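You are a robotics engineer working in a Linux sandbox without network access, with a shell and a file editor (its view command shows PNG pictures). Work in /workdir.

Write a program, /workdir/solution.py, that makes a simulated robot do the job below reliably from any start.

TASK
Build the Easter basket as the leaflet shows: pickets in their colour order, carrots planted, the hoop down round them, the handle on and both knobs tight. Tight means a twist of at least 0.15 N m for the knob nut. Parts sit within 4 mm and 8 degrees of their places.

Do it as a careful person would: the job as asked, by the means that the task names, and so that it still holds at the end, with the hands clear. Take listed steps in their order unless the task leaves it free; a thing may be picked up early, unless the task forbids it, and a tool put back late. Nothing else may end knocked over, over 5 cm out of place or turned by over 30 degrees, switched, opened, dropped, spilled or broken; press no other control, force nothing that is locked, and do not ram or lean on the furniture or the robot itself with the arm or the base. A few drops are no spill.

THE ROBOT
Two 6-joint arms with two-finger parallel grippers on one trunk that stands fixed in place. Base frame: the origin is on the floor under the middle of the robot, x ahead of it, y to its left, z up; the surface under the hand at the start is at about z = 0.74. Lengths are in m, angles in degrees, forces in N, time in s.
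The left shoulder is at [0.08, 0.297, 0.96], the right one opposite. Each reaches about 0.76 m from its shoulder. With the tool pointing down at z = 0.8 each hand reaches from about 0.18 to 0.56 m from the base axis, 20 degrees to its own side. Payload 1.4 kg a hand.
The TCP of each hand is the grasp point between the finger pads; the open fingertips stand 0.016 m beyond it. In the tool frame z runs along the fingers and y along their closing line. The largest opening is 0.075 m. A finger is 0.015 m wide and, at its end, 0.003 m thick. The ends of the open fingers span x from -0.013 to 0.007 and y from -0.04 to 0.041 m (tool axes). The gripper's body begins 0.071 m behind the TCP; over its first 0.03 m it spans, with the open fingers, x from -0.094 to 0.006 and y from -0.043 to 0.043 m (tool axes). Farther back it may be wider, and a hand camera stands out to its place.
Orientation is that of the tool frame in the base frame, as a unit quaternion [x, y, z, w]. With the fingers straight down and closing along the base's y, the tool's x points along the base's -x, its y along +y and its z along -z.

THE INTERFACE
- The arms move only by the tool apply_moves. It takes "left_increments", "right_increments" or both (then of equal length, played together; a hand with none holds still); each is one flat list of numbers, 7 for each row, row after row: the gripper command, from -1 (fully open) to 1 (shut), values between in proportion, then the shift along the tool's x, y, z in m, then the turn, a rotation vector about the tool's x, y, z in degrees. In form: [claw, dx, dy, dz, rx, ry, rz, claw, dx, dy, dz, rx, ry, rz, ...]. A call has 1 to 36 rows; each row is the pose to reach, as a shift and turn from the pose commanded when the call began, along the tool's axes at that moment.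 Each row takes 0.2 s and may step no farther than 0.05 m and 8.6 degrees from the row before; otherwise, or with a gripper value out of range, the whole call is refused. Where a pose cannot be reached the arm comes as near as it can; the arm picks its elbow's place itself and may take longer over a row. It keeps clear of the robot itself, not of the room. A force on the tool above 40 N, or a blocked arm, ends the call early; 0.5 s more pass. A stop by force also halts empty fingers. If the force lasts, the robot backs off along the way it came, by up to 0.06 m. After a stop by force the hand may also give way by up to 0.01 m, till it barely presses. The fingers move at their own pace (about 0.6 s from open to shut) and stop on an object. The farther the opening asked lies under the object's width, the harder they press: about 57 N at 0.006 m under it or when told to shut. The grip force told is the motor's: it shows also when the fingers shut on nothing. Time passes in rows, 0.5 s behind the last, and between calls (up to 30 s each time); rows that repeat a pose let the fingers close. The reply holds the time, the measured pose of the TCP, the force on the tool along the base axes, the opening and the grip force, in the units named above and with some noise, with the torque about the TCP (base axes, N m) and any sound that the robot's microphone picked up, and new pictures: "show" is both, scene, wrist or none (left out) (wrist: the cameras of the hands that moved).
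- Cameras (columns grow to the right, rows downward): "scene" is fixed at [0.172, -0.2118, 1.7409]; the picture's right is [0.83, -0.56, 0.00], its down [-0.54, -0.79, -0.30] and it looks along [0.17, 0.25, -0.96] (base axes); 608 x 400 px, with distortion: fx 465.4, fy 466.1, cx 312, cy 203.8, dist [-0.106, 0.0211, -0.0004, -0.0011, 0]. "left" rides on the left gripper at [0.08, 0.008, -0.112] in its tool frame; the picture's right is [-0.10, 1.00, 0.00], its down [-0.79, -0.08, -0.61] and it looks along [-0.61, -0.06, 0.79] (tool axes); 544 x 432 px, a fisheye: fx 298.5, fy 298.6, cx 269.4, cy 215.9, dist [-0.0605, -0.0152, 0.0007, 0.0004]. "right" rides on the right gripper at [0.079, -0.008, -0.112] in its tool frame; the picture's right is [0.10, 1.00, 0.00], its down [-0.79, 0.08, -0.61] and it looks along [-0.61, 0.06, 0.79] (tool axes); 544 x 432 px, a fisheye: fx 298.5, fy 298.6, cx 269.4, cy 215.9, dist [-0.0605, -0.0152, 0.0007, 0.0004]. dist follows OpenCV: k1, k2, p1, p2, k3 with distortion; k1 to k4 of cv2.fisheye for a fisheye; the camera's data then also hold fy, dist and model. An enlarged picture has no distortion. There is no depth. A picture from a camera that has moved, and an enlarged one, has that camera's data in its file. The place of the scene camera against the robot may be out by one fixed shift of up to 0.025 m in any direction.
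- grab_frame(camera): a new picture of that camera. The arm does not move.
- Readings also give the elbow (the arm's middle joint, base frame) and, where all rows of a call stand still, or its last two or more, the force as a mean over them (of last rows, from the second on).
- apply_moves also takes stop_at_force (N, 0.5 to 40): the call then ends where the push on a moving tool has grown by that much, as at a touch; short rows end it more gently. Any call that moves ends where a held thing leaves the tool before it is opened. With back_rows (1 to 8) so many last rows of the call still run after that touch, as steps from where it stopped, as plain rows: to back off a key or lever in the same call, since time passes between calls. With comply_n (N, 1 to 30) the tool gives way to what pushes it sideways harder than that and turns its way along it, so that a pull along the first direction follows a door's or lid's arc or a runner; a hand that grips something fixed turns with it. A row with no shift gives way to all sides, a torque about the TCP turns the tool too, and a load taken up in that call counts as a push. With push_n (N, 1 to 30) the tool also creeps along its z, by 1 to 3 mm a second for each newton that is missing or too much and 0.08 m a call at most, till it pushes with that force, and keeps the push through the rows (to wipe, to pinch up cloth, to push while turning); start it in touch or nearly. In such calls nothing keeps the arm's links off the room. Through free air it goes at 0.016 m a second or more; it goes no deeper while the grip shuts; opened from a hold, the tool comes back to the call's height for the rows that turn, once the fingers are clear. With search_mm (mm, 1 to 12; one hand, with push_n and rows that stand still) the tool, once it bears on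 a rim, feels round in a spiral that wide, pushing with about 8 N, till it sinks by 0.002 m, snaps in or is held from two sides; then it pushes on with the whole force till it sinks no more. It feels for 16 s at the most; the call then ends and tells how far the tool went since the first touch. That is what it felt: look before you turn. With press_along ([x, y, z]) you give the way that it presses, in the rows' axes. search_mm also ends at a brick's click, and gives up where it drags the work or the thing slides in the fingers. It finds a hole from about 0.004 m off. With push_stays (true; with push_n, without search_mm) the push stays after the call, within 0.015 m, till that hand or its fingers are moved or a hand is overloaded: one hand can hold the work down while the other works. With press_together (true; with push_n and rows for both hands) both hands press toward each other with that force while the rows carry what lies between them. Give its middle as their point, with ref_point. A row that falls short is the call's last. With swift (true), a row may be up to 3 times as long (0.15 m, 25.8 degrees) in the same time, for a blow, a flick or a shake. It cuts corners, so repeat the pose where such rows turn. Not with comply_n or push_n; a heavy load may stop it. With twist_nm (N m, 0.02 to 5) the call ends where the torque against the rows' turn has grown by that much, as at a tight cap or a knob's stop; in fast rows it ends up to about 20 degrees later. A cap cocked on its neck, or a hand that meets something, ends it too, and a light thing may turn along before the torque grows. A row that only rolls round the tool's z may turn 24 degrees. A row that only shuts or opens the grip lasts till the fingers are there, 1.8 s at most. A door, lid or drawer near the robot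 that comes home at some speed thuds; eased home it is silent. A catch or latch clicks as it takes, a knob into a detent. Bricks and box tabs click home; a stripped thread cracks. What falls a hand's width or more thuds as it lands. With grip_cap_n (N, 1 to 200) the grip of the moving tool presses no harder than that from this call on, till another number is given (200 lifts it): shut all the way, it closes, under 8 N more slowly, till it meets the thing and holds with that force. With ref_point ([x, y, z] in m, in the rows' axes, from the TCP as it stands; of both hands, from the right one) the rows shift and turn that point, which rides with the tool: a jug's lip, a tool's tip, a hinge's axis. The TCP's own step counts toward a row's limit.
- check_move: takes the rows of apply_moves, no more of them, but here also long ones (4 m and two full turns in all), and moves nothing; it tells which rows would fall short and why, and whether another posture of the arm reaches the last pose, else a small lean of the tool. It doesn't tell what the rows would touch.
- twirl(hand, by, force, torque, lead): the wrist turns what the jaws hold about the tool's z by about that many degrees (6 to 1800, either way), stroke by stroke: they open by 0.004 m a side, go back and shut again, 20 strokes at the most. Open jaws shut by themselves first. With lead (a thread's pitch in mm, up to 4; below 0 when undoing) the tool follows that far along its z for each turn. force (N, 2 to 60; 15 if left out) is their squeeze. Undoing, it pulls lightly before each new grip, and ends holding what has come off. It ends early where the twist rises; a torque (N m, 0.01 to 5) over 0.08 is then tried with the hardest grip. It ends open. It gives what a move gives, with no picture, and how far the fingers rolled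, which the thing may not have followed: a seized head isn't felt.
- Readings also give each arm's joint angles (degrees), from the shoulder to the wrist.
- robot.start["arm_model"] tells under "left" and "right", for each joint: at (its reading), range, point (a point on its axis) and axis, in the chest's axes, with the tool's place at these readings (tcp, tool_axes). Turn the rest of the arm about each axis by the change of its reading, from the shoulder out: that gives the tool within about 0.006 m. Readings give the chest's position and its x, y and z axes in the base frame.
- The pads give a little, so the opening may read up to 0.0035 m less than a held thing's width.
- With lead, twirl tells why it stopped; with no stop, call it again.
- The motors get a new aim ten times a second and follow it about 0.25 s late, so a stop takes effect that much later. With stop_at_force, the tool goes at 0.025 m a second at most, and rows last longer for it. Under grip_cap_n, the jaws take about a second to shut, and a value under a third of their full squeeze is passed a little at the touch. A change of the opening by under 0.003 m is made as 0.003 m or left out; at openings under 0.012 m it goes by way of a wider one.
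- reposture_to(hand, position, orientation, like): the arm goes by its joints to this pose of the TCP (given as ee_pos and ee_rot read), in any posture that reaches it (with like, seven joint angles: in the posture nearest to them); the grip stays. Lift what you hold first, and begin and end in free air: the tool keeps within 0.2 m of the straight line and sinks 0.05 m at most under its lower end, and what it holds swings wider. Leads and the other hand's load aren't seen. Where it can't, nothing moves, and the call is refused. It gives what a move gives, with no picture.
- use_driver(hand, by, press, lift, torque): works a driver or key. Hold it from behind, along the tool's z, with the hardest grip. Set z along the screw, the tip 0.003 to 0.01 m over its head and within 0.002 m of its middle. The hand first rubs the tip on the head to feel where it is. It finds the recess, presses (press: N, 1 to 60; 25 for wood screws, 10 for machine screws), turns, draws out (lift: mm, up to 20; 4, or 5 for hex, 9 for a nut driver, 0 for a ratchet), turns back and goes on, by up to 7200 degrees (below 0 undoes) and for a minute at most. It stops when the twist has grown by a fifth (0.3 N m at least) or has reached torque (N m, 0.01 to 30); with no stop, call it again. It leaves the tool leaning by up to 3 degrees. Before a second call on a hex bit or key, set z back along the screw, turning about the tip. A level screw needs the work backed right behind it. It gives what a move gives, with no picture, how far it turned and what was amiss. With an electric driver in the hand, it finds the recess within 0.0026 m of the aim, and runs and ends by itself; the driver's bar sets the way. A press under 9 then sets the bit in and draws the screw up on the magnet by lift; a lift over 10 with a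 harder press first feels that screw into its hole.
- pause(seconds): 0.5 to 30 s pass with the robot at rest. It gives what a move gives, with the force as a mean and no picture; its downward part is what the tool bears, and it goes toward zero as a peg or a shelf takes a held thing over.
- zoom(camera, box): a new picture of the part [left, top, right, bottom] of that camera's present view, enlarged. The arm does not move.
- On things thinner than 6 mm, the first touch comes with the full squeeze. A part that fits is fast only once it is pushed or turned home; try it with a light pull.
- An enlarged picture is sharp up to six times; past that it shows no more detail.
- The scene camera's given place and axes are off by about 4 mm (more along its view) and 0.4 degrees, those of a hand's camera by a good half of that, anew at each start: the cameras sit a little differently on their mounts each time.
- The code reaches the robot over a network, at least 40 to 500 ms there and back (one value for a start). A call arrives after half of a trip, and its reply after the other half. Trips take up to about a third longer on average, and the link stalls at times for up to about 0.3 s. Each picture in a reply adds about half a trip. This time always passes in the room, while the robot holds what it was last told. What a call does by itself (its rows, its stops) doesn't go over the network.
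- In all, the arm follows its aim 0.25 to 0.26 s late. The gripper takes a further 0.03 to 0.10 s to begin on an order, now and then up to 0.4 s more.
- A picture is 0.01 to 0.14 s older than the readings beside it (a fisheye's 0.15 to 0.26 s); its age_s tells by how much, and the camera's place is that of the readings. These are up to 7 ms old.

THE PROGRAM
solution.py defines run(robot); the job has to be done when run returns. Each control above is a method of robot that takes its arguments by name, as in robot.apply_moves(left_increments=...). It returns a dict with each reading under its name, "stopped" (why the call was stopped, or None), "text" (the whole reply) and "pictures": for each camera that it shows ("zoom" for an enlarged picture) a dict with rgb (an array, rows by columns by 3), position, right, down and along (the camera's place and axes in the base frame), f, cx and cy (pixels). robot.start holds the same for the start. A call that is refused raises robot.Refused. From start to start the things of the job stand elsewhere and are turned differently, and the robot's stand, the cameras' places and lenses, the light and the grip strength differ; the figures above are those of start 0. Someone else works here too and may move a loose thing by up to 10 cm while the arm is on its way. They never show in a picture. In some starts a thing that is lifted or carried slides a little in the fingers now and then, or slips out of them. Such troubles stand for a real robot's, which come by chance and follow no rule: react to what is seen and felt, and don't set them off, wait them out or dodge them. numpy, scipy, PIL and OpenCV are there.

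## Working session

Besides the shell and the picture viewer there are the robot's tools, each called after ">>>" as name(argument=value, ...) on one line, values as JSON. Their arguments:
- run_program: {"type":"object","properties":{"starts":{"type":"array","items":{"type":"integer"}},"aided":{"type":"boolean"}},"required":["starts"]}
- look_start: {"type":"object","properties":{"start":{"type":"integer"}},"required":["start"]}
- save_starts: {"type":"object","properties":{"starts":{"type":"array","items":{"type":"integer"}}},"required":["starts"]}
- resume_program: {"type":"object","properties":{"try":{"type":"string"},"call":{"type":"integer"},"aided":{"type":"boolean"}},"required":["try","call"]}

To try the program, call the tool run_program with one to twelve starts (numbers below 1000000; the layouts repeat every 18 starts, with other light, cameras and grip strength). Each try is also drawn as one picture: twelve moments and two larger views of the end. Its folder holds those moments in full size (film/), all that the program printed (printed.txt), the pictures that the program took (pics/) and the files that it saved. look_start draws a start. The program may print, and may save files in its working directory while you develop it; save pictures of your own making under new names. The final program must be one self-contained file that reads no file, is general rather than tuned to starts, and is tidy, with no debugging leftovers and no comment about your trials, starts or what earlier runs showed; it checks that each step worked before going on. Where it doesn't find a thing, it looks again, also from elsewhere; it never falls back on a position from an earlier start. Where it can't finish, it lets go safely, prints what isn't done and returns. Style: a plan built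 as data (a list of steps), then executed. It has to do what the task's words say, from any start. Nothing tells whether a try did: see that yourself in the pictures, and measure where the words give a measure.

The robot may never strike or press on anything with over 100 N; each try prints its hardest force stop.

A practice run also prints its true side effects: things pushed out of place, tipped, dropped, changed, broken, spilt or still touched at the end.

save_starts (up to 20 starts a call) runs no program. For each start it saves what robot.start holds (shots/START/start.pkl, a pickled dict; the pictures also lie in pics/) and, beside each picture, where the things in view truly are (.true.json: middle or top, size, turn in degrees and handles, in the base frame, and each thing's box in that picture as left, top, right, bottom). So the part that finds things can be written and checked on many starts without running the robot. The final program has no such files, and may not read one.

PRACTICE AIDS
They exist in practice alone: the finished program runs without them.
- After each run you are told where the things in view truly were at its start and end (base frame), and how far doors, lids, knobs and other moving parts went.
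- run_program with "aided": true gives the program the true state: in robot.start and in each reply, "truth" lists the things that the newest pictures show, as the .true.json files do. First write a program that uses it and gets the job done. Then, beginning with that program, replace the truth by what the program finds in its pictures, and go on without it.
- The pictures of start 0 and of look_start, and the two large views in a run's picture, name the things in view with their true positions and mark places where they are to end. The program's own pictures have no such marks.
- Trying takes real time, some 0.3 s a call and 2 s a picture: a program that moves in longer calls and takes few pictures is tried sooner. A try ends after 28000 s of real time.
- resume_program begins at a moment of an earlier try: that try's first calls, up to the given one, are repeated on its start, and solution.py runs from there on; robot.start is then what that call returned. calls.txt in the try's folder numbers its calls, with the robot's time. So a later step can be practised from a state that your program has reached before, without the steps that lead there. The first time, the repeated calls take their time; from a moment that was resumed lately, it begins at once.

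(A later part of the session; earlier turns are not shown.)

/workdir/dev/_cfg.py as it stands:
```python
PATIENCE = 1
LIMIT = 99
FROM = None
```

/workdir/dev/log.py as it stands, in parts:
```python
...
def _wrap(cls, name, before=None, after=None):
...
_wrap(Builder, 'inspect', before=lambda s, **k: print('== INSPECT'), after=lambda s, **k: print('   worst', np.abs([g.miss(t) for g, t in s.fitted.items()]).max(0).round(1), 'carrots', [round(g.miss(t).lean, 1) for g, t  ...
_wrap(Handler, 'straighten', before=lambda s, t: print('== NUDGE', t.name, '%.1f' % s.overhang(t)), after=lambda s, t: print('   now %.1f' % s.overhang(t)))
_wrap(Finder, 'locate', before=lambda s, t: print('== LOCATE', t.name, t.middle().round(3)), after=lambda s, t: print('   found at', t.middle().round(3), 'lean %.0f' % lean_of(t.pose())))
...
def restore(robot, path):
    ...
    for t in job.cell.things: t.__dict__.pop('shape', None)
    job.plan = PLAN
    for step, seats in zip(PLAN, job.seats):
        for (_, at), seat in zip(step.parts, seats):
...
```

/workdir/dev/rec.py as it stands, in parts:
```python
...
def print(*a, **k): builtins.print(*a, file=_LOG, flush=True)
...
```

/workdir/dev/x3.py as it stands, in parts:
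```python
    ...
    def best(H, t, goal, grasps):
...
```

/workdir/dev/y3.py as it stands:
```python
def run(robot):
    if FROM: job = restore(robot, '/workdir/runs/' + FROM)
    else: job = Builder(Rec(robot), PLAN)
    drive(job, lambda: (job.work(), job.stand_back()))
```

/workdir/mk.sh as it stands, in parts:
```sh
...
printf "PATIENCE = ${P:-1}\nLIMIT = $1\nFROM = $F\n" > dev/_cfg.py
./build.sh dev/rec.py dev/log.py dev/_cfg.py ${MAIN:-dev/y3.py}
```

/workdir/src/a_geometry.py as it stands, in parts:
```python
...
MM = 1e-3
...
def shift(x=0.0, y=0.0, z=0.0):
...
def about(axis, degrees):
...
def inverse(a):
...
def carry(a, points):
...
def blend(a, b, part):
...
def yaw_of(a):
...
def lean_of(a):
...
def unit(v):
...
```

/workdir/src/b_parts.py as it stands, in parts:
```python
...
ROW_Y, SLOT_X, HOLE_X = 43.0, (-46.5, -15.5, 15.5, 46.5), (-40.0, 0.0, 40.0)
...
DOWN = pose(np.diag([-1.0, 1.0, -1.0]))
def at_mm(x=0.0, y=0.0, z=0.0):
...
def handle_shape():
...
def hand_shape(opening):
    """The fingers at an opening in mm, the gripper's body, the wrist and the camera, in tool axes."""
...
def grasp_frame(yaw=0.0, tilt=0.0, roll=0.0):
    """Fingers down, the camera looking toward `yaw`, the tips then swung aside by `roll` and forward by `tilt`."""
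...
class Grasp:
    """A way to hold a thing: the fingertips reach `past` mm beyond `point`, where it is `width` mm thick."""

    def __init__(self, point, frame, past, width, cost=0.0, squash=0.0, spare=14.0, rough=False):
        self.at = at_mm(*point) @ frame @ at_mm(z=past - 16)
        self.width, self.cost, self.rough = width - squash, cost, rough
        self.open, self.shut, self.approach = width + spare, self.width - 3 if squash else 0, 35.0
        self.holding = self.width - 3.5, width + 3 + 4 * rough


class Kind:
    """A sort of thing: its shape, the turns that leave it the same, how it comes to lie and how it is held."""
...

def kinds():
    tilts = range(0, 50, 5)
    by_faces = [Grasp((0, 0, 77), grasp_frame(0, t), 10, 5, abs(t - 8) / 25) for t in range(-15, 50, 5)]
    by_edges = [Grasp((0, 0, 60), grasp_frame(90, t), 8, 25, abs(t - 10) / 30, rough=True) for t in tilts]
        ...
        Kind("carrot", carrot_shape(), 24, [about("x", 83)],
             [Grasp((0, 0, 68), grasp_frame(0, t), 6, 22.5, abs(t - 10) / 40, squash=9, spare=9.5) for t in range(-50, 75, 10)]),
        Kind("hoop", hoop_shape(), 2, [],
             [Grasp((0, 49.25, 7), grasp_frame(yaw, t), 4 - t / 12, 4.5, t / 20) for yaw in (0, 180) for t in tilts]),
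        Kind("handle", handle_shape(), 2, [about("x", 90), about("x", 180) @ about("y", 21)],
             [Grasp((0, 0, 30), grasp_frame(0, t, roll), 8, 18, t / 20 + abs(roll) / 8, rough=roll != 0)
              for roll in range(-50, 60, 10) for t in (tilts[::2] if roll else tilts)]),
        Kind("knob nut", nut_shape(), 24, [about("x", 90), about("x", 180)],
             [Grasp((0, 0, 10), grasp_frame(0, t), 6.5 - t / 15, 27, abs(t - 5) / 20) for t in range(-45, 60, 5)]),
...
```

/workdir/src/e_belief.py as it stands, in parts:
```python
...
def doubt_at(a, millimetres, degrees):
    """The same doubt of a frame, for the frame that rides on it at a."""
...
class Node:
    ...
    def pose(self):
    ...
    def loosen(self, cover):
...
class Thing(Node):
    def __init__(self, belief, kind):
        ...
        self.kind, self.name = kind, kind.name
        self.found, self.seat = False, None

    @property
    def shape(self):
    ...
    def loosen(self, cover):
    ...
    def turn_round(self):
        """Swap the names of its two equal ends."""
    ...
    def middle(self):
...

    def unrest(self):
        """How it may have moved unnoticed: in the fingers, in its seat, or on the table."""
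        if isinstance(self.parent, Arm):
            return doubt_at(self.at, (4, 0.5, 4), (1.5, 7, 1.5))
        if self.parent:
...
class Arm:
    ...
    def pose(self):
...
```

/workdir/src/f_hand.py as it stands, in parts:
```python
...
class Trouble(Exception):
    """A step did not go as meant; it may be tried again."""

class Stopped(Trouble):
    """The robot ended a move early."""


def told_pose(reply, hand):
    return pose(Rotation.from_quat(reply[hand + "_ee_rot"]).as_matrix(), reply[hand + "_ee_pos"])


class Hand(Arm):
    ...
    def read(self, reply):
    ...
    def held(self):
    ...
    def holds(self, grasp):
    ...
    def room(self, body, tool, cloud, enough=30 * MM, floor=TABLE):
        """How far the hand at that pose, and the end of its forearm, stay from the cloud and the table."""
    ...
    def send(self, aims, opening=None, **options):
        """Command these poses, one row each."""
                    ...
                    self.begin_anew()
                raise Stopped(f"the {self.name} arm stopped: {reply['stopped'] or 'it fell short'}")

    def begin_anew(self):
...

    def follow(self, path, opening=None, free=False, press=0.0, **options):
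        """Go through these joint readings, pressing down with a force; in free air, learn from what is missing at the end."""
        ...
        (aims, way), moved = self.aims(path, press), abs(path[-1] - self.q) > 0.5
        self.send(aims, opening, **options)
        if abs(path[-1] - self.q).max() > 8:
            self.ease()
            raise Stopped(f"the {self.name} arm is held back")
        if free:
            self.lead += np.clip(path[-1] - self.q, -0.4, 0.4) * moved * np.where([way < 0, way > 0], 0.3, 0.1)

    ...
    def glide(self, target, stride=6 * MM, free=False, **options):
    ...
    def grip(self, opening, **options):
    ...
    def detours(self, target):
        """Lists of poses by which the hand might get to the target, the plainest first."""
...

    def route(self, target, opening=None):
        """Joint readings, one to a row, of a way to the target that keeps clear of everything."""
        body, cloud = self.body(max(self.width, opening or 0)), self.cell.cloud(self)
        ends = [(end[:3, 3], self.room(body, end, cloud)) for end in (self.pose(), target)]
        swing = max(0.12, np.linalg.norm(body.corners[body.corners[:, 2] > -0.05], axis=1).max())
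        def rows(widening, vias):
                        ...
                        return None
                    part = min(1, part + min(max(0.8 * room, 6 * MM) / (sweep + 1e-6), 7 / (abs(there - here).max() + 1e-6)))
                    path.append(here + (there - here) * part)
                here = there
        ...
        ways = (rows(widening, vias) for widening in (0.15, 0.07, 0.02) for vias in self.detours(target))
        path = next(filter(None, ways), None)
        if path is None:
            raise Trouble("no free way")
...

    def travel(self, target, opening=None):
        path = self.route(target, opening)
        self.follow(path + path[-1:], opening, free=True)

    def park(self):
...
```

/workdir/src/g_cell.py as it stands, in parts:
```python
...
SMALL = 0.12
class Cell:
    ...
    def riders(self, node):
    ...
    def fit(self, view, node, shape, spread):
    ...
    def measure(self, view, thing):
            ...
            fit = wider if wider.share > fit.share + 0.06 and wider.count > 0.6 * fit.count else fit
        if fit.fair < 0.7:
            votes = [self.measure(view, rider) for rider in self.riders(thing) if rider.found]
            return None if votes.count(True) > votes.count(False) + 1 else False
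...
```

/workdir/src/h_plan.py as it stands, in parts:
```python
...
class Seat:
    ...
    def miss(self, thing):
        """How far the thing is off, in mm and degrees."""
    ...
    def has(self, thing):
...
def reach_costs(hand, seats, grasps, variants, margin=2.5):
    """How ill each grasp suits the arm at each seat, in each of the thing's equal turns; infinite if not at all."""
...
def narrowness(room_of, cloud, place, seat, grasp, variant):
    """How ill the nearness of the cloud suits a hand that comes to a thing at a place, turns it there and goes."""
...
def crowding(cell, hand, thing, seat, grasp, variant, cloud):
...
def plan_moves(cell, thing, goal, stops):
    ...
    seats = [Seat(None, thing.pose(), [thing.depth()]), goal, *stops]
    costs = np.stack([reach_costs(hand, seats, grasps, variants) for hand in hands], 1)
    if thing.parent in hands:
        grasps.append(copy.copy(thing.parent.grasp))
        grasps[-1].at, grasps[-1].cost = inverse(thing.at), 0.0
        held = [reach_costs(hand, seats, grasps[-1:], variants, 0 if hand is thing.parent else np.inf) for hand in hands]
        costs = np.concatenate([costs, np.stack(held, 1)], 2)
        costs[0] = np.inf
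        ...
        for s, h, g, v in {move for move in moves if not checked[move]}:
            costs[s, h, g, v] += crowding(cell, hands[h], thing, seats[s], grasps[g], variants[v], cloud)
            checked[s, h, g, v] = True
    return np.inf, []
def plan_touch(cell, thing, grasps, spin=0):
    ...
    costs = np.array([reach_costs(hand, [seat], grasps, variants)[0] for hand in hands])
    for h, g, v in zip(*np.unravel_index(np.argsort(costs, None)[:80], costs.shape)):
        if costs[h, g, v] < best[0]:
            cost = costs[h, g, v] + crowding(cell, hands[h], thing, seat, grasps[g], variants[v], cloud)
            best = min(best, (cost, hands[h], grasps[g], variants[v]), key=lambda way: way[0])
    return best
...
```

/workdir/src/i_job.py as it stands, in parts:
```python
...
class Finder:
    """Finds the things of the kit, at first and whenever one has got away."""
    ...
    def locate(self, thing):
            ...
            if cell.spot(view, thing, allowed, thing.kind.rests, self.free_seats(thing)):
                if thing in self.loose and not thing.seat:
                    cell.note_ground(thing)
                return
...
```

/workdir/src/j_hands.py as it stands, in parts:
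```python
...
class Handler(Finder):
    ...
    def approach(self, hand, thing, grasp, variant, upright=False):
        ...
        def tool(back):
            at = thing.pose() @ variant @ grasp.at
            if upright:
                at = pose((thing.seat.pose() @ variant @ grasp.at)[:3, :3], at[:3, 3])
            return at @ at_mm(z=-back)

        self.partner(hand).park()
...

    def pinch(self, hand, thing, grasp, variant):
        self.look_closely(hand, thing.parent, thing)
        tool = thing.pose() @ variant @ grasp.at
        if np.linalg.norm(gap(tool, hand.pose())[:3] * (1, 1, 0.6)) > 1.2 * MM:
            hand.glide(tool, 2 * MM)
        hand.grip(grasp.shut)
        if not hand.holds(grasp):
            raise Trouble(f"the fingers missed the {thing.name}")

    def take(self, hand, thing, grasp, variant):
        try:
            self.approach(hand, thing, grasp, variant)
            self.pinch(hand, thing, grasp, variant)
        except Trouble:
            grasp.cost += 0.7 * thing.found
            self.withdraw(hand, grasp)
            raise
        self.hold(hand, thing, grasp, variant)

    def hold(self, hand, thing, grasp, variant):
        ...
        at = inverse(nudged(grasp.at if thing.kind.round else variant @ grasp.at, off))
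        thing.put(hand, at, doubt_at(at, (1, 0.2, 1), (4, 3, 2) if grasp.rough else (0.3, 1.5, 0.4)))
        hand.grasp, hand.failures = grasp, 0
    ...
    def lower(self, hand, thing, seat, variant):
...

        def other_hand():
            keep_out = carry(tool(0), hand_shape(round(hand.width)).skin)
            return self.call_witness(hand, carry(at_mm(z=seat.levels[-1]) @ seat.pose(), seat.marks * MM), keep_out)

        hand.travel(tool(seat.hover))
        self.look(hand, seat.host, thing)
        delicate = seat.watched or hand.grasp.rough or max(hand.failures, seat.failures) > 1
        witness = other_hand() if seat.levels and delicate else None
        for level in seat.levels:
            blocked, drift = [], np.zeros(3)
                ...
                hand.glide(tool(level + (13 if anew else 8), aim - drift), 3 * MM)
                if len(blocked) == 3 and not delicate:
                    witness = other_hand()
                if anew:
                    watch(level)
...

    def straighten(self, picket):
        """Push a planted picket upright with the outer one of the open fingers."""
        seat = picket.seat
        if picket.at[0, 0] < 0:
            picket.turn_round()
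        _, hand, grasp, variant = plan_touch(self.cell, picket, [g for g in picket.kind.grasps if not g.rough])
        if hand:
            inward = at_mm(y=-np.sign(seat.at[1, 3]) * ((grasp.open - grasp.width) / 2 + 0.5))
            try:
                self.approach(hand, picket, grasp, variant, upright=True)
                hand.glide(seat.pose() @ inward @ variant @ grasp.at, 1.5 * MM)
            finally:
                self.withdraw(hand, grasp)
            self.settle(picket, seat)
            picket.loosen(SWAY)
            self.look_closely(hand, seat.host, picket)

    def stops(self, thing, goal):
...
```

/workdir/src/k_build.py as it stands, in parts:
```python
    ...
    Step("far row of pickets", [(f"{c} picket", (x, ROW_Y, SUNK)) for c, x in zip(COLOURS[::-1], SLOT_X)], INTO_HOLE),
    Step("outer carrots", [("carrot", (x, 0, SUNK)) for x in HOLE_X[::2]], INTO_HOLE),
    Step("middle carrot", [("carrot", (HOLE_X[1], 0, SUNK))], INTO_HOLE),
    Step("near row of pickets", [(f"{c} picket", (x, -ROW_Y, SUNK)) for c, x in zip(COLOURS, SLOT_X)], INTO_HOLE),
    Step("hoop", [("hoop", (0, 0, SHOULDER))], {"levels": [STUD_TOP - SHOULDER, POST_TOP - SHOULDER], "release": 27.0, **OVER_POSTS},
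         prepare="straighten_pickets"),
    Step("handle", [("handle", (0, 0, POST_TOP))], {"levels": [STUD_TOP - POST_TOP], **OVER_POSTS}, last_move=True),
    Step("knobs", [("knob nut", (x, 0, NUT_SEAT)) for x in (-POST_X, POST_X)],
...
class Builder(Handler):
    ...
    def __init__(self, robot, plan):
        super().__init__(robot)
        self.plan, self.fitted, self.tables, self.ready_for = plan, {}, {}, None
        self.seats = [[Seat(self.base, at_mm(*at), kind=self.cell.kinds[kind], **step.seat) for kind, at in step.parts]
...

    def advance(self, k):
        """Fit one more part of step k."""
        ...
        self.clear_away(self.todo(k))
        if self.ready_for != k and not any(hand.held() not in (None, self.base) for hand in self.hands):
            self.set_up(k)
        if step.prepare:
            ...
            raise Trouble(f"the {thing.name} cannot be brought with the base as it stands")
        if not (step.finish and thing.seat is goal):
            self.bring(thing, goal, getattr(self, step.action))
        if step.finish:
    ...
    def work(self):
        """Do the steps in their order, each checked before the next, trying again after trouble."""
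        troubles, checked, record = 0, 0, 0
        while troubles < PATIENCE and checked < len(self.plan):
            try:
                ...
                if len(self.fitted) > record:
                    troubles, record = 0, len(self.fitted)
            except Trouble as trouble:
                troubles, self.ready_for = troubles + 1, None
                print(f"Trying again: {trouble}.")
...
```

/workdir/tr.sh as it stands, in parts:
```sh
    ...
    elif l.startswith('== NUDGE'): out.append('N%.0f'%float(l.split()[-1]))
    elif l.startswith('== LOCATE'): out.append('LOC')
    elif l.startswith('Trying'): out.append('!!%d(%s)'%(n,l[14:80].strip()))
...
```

```bash
cd /workdir && python3 - <<'E'
import sys; sys.path.insert(0,'dev'); from ed import sub
# --- grasps
sub('b','''    """A way to hold a thing: the fingertips reach `past` mm beyond `point`, where it is `width` mm thick."""

    def __init__(self, point, frame, past, width, cost=0.0, squash=0.0, spare=14.0, rough=False):
        self.at = at_mm(*point) @ frame @ at_mm(z=past - 16)
        self.width, self.cost, self.rough = width - squash, cost, rough
''','''    """A way to hold a thing: the fingertips reach `past` mm beyond `point`, where it is `width` mm thick.

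    In a rough grasp the thing sits less surely. A squeeze across its corners may roll it into the grasp `rolled`.
    """

    def __init__(self, point, frame, past, width, cost=0.0, squash=0.0, spare=14.0, rough=False, rolled=None):
        self.at = at_mm(*point) @ frame @ at_mm(z=past - 16)
        self.width, self.cost, self.rough, self.rolled = width - squash, cost, rough, rolled
        self.wobble = (4, 3, 2) if rough else (1.7 if squash else 0.3, 1.5, 0.4)
''')
sub('b','''def kinds():
    tilts = range(0, 50, 5)
''','''def handle_grasps():
    """From above, a little from the side, by the flat faces, and so far from the side that it rolls onto those."""
    grasps = [Grasp((0, 0, 30), grasp_frame(0, t, roll), 8, 18, t / 20 + abs(roll) / 8, rough=roll != 0)
              for roll in (-20, 0, 20) for t in range(0, 50, 10 if roll else 5)]
    for side, t in itertools.product((-1, 1), range(-15, 50, 15)):
        flat = Grasp((0, 0, 30), grasp_frame(0, t, 90 * side), 13, 8, 3 + abs(t) / 30, rough=True)
        grasps += [flat] + [Grasp((0, 0, 30), grasp_frame(0, t, roll * side), 13, 19, 5, spare=11, rough=True, rolled=flat)
                            for roll in (40, 50, 60)]
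    return grasps


def kinds():
    tilts = range(0, 50, 5)
''')
sub('b','''        Kind("handle", handle_shape(), 2, [about("x", 90), about("x", 180) @ about("y", 21)],
             [Grasp((0, 0, 30), grasp_frame(0, t, roll), 8, 18, t / 20 + abs(roll) / 8, rough=roll != 0)
              for roll in range(-50, 60, 10) for t in (tilts[::2] if roll else tilts)]),
''','''        Kind("handle", handle_shape(), 2, [about("x", 90)], handle_grasps()),
''')
sub('b','''             [Grasp((0, 0, 68), grasp_frame(0, t), 6, 22.5, abs(t - 10) / 40, squash=9, spare=9.5) for t in range(-50, 75, 10)]),''',
'''             [Grasp((0, 0, 68), grasp_frame(0, t), 6, 22.5, abs(t - 10) / 40, squash=9, spare=9.5) for t in range(-50, 75, 10)]),''')
sub('b','''def handle_grasps():''','''CARROT_TOP_GRASPS = [Grasp((0, 0, z), grasp_frame(0, t), 4, 22.5, abs(t - 10) / 40 + (z - 72) / 6, squash=6, spare=8)
                     for z in (72, 77) for t in range(-30, 60, 10)]


def handle_grasps():''')
# --- belief
sub('e','''        self.found, self.seat = False, None
''','''        self.found, self.seat, self.false_alarms = False, None, 0
''')
sub('e','''            return doubt_at(self.at, (4, 0.5, 4), (1.5, 7, 1.5))''','''            return doubt_at(self.at, (4, 0.5, 4), (2, 7, 1.5))''')
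sub('e','''    def unrest(self):''','''    def upright(self, height):
        """The pose of its seat, shifted aside as far as it leans at that height."""
        return shift(*carry(self.pose(), (0, 0, height)) - carry(self.seat.pose(), (0, 0, height))) @ self.seat.pose()

    def unrest(self):''')
sub('g','''        if fit.fair < 0.7:
''','''        if fit.fair < 0.7 - 0.12 * min(thing.false_alarms + (thing.seat is not None and thing.shape.size > SMALL), 2):
''')
sub('i','''                if thing in self.loose and not thing.seat:
''','''                thing.false_alarms += np.linalg.norm(thing.middle() - last) < 5 * MM
                if thing in self.loose and not thing.seat:
''')
# --- planner
sub('h','''    costs = np.stack([reach_costs(hand, seats, grasps, variants) for hand in hands], 1)
    if thing.parent in hands:
        grasps.append(copy.copy(thing.parent.grasp))
        grasps[-1].at, grasps[-1].cost = inverse(thing.at), 0.0
''','''    costs = np.stack([reach_costs(hand, seats, grasps, variants) for hand in hands], 1)
    costs[1:] = costs[1:, :, [grasps.index(grasp.rolled or grasp) for grasp in grasps]]
    if thing.parent in hands:
        grasps.append(copy.copy(thing.parent.grasp))
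        grasps[-1].at, grasps[-1].cost, grasps[-1].rolled = inverse(thing.at), 0.0, None
''')
sub('h','''crowding(cell, hands[h], thing, seats[s], grasps[g], variants[v], cloud)
            checked''','''crowding(cell, hands[h], thing, seats[s], s and grasps[g].rolled or grasps[g], variants[v], cloud)
            checked''')
sub('h','''    for h, g, v in zip(*np.unravel_index(np.argsort(costs, None)[:80], costs.shape)):
        if costs[h, g, v] < best[0]:
            cost = costs[h, g, v] + crowding(cell, hands[h], thing, seat, grasps[g], variants[v], cloud)
''','''    for h, g, v in zip(*np.unravel_index(np.argsort(costs, None), costs.shape)):
        if costs[h, g, v] < best[0]:
            cost = costs[h, g, v] + crowding(cell, hands[h], thing, seat, grasps[g], variants[v], cloud)
            if cost < best[0] and not spin:
                cost += narrowness(hands[h].room, cloud, thing.upright(grasps[g].at[2, 3]), seat, grasps[g], variants[v])
''')
# --- hands
sub('j','''            at = thing.pose() @ variant @ grasp.at
            if upright:
                at = pose((thing.seat.pose() @ variant @ grasp.at)[:3, :3], at[:3, 3])
            return at @ at_mm(z=-back)
''','''            return (thing.upright(grasp.at[2, 3]) if upright else thing.pose()) @ variant @ grasp.at @ at_mm(z=-back)
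''')
sub('j','''        hand.grip(grasp.shut)
        if not hand.holds(grasp):
            raise Trouble(f"the fingers missed the {thing.name}")
''','''        hand.grip(grasp.shut)
        for outcome in filter(None, (grasp, grasp.rolled)):
            if hand.holds(outcome):
                return outcome
        raise Trouble(f"the fingers missed the {thing.name}")
''')
sub('j','''    def pinch(self, hand, thing, grasp, variant):
''','''    def pinch(self, hand, thing, grasp, variant):
        """Shut the fingers on a thing; returns the grasp that this has led to."""
''')
sub('j','''            self.pinch(hand, thing, grasp, variant)
        except Trouble:
            grasp.cost += 0.7 * thing.found
            self.withdraw(hand, grasp)
            raise
        self.hold(hand, thing, grasp, variant)
''','''            outcome = self.pinch(hand, thing, grasp, variant)
        except Trouble:
            grasp.cost += 0.7 * thing.found
            self.withdraw(hand, grasp)
            raise
        self.hold(hand, thing, outcome, variant)
''')
sub('j','''doubt_at(at, (1, 0.2, 1), (4, 3, 2) if grasp.rough else (0.3, 1.5, 0.4)))''','''doubt_at(at, (1, 0.2, 1 + grasp.rough), grasp.wobble))''')
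sub('j','''        def other_hand():
            keep_out = carry(tool(0), hand_shape(round(hand.width)).skin)
            return self.call_witness(hand, carry(at_mm(z=seat.levels[-1]) @ seat.pose(), seat.marks * MM), keep_out)

        hand.travel(tool(seat.hover))
        self.look(hand, seat.host, thing)
        delicate = seat.watched or hand.grasp.rough or max(hand.failures, seat.failures) > 1
        witness = other_hand() if seat.levels and delicate else None
''','''        hand.travel(tool(seat.hover))
        self.look(hand, seat.host, thing)
        witness = seat.host and self.call_witness(hand, carry(at_mm(z=seat.levels[-1]) @ seat.pose(), seat.marks * MM),
                                                  carry(tool(0), hand_shape(round(hand.width)).skin))
''')
sub('j','''                if len(blocked) == 3 and not delicate:
                    witness = other_hand()
''','')
sub('j','''    def straighten(self, picket):
        """Push a planted picket upright with the outer one of the open fingers."""
        seat = picket.seat
        if picket.at[0, 0] < 0:
            picket.turn_round()
        _, hand, grasp, variant = plan_touch(self.cell, picket, [g for g in picket.kind.grasps if not g.rough])
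        if hand:
            inward = at_mm(y=-np.sign(seat.at[1, 3]) * ((grasp.open - grasp.width) / 2 + 0.5))
            try:
                self.approach(hand, picket, grasp, variant, upright=True)
                hand.glide(seat.pose() @ inward @ variant @ grasp.at, 1.5 * MM)
            finally:
                self.withdraw(hand, grasp)
            self.settle(picket, seat)
            picket.loosen(SWAY)
            self.look_closely(hand, seat.host, picket)
''','''    def straighten(self, thing):
        """Set a planted thing upright: a carrot by its top, a picket by a push with the outer one of the open fingers."""
        seat, soft = thing.seat, thing in self.carrots
        _, hand, grasp, variant = plan_touch(self.cell, thing, CARROT_TOP_GRASPS if soft else [g for g in thing.kind.grasps if not g.rough])
        if hand:
            inward = at_mm(y=-np.sign(seat.at[1, 3]) * ((grasp.open - grasp.width) / 2 + 0.5))
            try:
                self.approach(hand, thing, grasp, variant, upright=True)
                if soft:
                    hand.grip(grasp.shut)
                hand.glide(seat.pose() @ inward @ variant @ grasp.at, 1.5 * MM)
            finally:
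                self.withdraw(hand, grasp)
            self.settle(thing, seat)
            thing.loosen(SWAY)
            self.look_closely(hand, seat.host, thing)

    def stand_up(self, carrot, seat):
        """A carrot may tip over as far as its hole allows."""
        if seat.miss(carrot).lean > 3.5 or not seat.has(carrot):
            self.straighten(carrot)
''')
sub('b','''        self.open, self.shut, self.approach = width + spare, self.width - 3 if squash else 0, 35.0''',
'''        self.open, self.shut, self.approach = width + spare, self.width - 3 if squash else 0, 35.0''')
sub('b','''CARROT_TOP_GRASPS = [Grasp((0, 0, z), grasp_frame(0, t), 4, 22.5, abs(t - 10) / 40 + (z - 72) / 6, squash=6, spare=8)
''','''CARROT_TOP_GRASPS = [Grasp((0, 0, z), grasp_frame(0, t), 4, 22.5, abs(t - 10) / 40 + (z - 72) / 6, squash=6, spare=8, approach=50)
''')
sub('b','''spare=14.0, rough=False, rolled=None):''','''spare=14.0, approach=35.0, rough=False, rolled=None):''')
sub('b','''self.width - 3 if squash else 0, 35.0''','''self.width - 3 if squash else 0, approach''')
sub('k','''for x in HOLE_X[::2]], INTO_HOLE),''','''for x in HOLE_X[::2]], INTO_HOLE, finish="stand_up"),''')
sub('k','''(HOLE_X[1], 0, SUNK))], INTO_HOLE),''','''(HOLE_X[1], 0, SUNK))], INTO_HOLE, finish="stand_up"),''')
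sub('k','''**OVER_POSTS}, last_move=True),''','''**OVER_POSTS},
         prepare="straighten_carrots", last_move=True),''')
sub('k','''    def advance(self, k):''','''    def straighten_carrots(self):
        """Under the handle they will be out of reach."""
        for carrot in self.carrots:
            if not any(hand.held() for hand in self.hands):
                self.stand_up(carrot, carrot.seat)

    def advance(self, k):''')
sub('k','''        if not (step.finish and thing.seat is goal):
''','''        if not (goal.has(thing) or step.finish and thing.seat is goal):
''')
sub('k','''        if self.ready_for != k and not any(hand.held() not in (None, self.base) for hand in self.hands):
''','''        mending = all(self.occupant(goal) for goal in self.todo(k)) and self.ready_for is None and not self.base.parent
        if self.ready_for != k and not mending and not any(hand.held() not in (None, self.base) for hand in self.hands):
''')
E
grep -n "failures\|watched" src/*.py
```

```text
src/f_hand.py:29:        self.grasp, self.failures = None, 0
src/h_plan.py:12:    `marks` the points of the thing that must meet their holes or posts, `watched` whether the other hand looks on,
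src/h_plan.py:16:    def __init__(self, host, at, levels=(), release=0.0, marks=((0, 0, 0),), watched=False, spin=0, kind=None):
src/h_plan.py:18:        self.marks, self.watched, self.spin, self.kind = np.array(marks, float), watched, spin, kind
src/h_plan.py:20:        self.failures = 0
src/h_plan.py:114:        costs[1, :, -1] += 5 * thing.parent.failures
src/h_plan.py:116:    costs[2:] += np.array([2.0 * bool(seat.kind) + 5 * seat.failures for seat in stops]).reshape(-1, 1, 1, 1)
src/j_hands.py:58:        hand.grasp, hand.failures = grasp, 0
src/j_hands.py:106:            around = block((-25, 25), (-25, 25), (-12 - 70 * seat.watched, 25))
src/j_hands.py:269:                hand.failures += 1
src/j_hands.py:272:                seat.failures += 1
src/j_hands.py:274:                seat.failures -= 1
src/k_build.py:8:OVER_POSTS = {"marks": [(-POST_X, 0, 0), (POST_X, 0, 0)], "watched": True}
src/k_build.py:21:         {"levels": [STUD_TOP - NUT_SEAT], "release": 6.0, "watched": True, "spin": 75}, "screw_on", "tighten"),
src/k_build.py:148:                  and (t.kind is not t.seat.kind or t.seat.watched and not t.seat.spin)]
```

```bash
cd /workdir && sed -i 's/watched/over_post/g' src/h_plan.py src/j_hands.py src/k_build.py && python3 - <<'E'
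import sys; sys.path.insert(0,'dev'); from ed import sub
sub('h','''`marks` the points of the thing that must meet their holes or posts, `over_post` whether the other hand looks on,''',
'''`marks` the points of the thing that must meet their holes or posts, `over_post` whether they meet posts,''')
sub('k','''        mending = all(self.occupant(goal) for goal in self.todo(k)) and self.ready_for is None and not self.base.parent
''','''        mending = all(map(self.occupant, self.todo(k))) and self.troubles < 3 and not self.base.parent
''')
sub('k','''        for carrot in self.carrots:
            if not any(hand.held() for hand in self.hands):
                self.stand_up(carrot, carrot.seat)
''','''        for _ in range(2):
            if not any(hand.held() for hand in self.hands) and sum(self.stand_up(c, c.seat) for c in self.carrots):
                self.inspect()
''')
sub('j','''        """A carrot may tip over as far as its hole allows."""
        if seat.miss(carrot).lean > 3.5 or not seat.has(carrot):
            self.straighten(carrot)
''','''        """Straighten a carrot that has tipped in its hole; returns whether it had."""
        tipped = seat.miss(carrot).lean > 3.5 or not seat.has(carrot)
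        if tipped:
            self.straighten(carrot)
        return tipped
''')
sub('k','''self.plan, self.fitted, self.tables, self.ready_for = plan, {}, {}, None''','''self.plan, self.fitted, self.tables, self.ready_for, self.troubles = plan, {}, {}, None, 0''')
sub('k','''        troubles, checked, record = 0, 0, 0
        while troubles < PATIENCE''','''        checked, record = 0, 0
        while self.troubles < PATIENCE''')
sub('k','''                    troubles, record = 0, len(self.fitted)''','''                    self.troubles, record = 0, len(self.fitted)''')
sub('k','''                troubles, self.ready_for = troubles + 1, None''','''                self.troubles, self.ready_for = self.troubles + 1, None''')
sub('f','''        body, cloud = self.body(max(self.width, opening or 0)), self.cell.cloud(self)
''','''        body, cloud, laden = self.body(max(self.width, opening or 0)), self.cell.cloud(self), len(self.cell.riders(self)) > 1
''')
sub('f','''                    part = min(1, part + min(max(0.8 * room, 6 * MM) / (sweep + 1e-6), 7 / (abs(there - here).max() + 1e-6)))
''','''                    stride = 5 * MM if laden else max(0.8 * room, 6 * MM)
                    part = min(1, part + min(stride / (sweep + 1e-6), 7 / (abs(there - here).max() + 1e-6)))
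''')
sub('f','''        path = next(filter(None, ways), None)
''','''        if laden:
            ways = itertools.chain((rows(0.07, vias) for vias in self.level_ways(target)), ways)
        path = next(filter(None, ways), None)
''')
sub('f','''    def route(self, target, opening=None):
        """Joint readings, one to a row, of a way to the target that keeps clear of everything."""
''','''    def level_ways(self, target):
        """The detours that keep the held thing upright, in steps so short that it stays so between them."""
        for vias in self.detours(target):
            if all(lean_of(via @ self.held().at) < 2.5 for via in vias):
                yield [blend(a, b, k / 12) for a, b in zip([self.pose()] + vias, vias) for k in range(1, 13)]

    def route(self, target, opening=None):
        """Joint readings, one to a row, of a way to the target that keeps clear of everything; slow for the laden base."""
''')
sub('f','''    def travel(self, target, opening=None):
        path''','''    def travel(self, target, opening=None):
        if opening and opening < self.width - 20:
            self.grip(opening)
        path''')
sub('f','''class Stopped(Trouble):
    """The robot ended a move early."""
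''','''class Stopped(Trouble):
    """The robot ended a move early."""


class Cornered(Stopped):
    """The arm has come up against the robot's own body."""
''')
sub('f','''                raise Stopped(f"the {self.name} arm stopped: {reply['stopped'] or 'it fell short'}")
''','''                reason = Cornered if "robot's body" in reply["text"] else Stopped
                raise reason(f"the {self.name} arm stopped: {reply['stopped'] or 'it fell short'}")
''')
sub('f','''        self.send(aims, opening, **options)
        if abs''','''        try:
            self.send(aims, opening, **options)
        except Cornered:
            self.sidestep()
            raise
        if abs''')
sub('f','''    def follow(self, path''','''    def sidestep(self):
        """Get a little away from the robot's own body, to the side that has the most room."""
        body, cloud = self.body(), self.cell.cloud(self)
        steps = [shift(*unit(np.array(way)) * 10 * MM) for way in itertools.product((0, 1), (-1, 0, 1), (0, 1)) if any(way)]
        for step in sorted(steps, key=lambda step: -self.room(body, step @ self.pose(), cloud)):
            with contextlib.suppress(Cornered):
                return self.send([step @ self.aim])

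    def follow(self, path''')
sub('dev/log.py','''_wrap(Handler, 'straighten', before=lambda s, t: print('== NUDGE', t.name, '%.1f' % s.overhang(t)), after=lambda s, t: print('   now %.1f' % s.overhang(t)))''',
'''_wrap(Handler, 'straighten', before=lambda s, t: print('== NUDGE', t.name, '%.1f' % (-t.seat.miss(t).lean if t in s.carrots else s.overhang(t))), after=lambda s, t: print('   now %.1f' % s.overhang(t)))
_wrap(Hand, 'sidestep', before=lambda h: print('== SIDESTEP'))
_cw = Finder.call_witness
def _call_witness(s, *a):
    h = _cw(s, *a)
    if not h: print('== NO WITNESS')
    return h
Finder.call_witness = _call_witness''')
sub('dev/log.py','''    job.plan = PLAN
''','''    job.plan = PLAN; job.troubles = 0
    for t in job.cell.things: t.__dict__.setdefault('false_alarms', 0)
''')
sub('tr.sh','''    elif l.startswith('== LOCATE')''','''    elif l.startswith('== NO WIT'): out.append('nw')
    elif l.startswith('== SIDEST'): out.append('SIDE')
    elif l.startswith('== LOCATE')''')
E
./mk.sh 99; cat > dev/q8.py <<'E'
exec(open('/workdir/dev/q2.py').read().split('def why')[0])
def gd(g):
    return np.round(Rotation.from_matrix(g.at[:3,:3]@DOWN[:3,:3].T).as_euler('XYZ',degrees=True))
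for f in ('049_start1012/cp/379','049_start1018/cp/409'):
    job=restore(R,'/workdir/runs/%s.pkl'%f)
    for c in job.carrots:
        t=time.time(); r=plan_touch(job.cell,c,CARROT_TOP_GRASPS); P(f,np.round(c.seat.miss(c).lean,1),r[0],r[1] and (r[1].name,gd(r[2]),r[2].at[2,3],yaw_of(r[3])),time.time()-t)
import glob
P(sorted(int(x.split('/')[-1][:-4]) for x in glob.glob('/workdir/runs/049_start1021/cp/*')))
E
python3 dev/q8.py
```

```text
049_start1012/cp/379 1.0 5.167808592910386 ('right', array([ -0., -10.,   0.]), np.float64(0.08881769303614649), np.float64(0.0)) 0.8935534954071045
049_start1012/cp/379 6.6 8.643913094222139 ('right', array([ -0., -20.,   0.]), np.float64(0.08327631144943091), np.float64(0.0)) 0.8272325992584229
049_start1012/cp/379 2.2 7.151605264670657 ('right', array([ -0., -30.,   0.]), np.float64(0.08739230484541327), np.float64(14.999999999999998)) 0.8258664608001709
049_start1018/cp/409 5.1 6.927312627793156 ('right', array([ -0., -20.,   0.]), np.float64(0.08327631144943091), np.float64(0.0)) 0.5833108425140381
049_start1018/cp/409 2.2 6.40980373016804 ('right', array([ -0., -20.,   0.]), np.float64(0.0882763114494309), np.float64(-14.999999999999995)) 0.6362757682800293
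049_start1018/cp/409 2.4 7.017109124502695 ('right', array([ -0., -10.,   0.]), np.float64(0.08881769303614649), np.float64(0.0)) 0.7520604133605957
[19, 64, 85, 107, 136, 159, 184, 239, 259, 284, 303, 327, 413, 451, 458]
```

```bash
cd /workdir && wc -l src/*.py && cat mk.sh build.sh && ls runs | tail -12
```

```text
   221 src/a_geometry.py
   177 src/b_parts.py
   340 src/c_sight.py
    54 src/d_arm.py
   223 src/e_belief.py
   236 src/f_hand.py
   153 src/g_cell.py
   175 src/h_plan.py
   180 src/i_job.py
   277 src/j_hands.py
   244 src/k_build.py
    11 src/z_main.py
  2291 total
#!/bin/sh
# mk.sh LIMIT [NNN_startS call]
cd /workdir; if [ -n "$2" ]; then F="'$2/cp/$3.pkl'"; else F=None; fi
printf "PATIENCE = ${P:-1}\nLIMIT = $1\nFROM = $F\n" > dev/_cfg.py
./build.sh dev/rec.py dev/log.py dev/_cfg.py ${MAIN:-dev/y3.py}
#!/bin/sh
cd /workdir && cat src/[a-y]_*.py "$@" > solution.py && python3 -c "import ast;ast.parse(open('/workdir/solution.py').read())"
046_start121
049_start1010
049_start1012
049_start1017
049_start1018
049_start1021
049_start1024
050_start13
051_start13
052_start13
053_start13
054_start13
```

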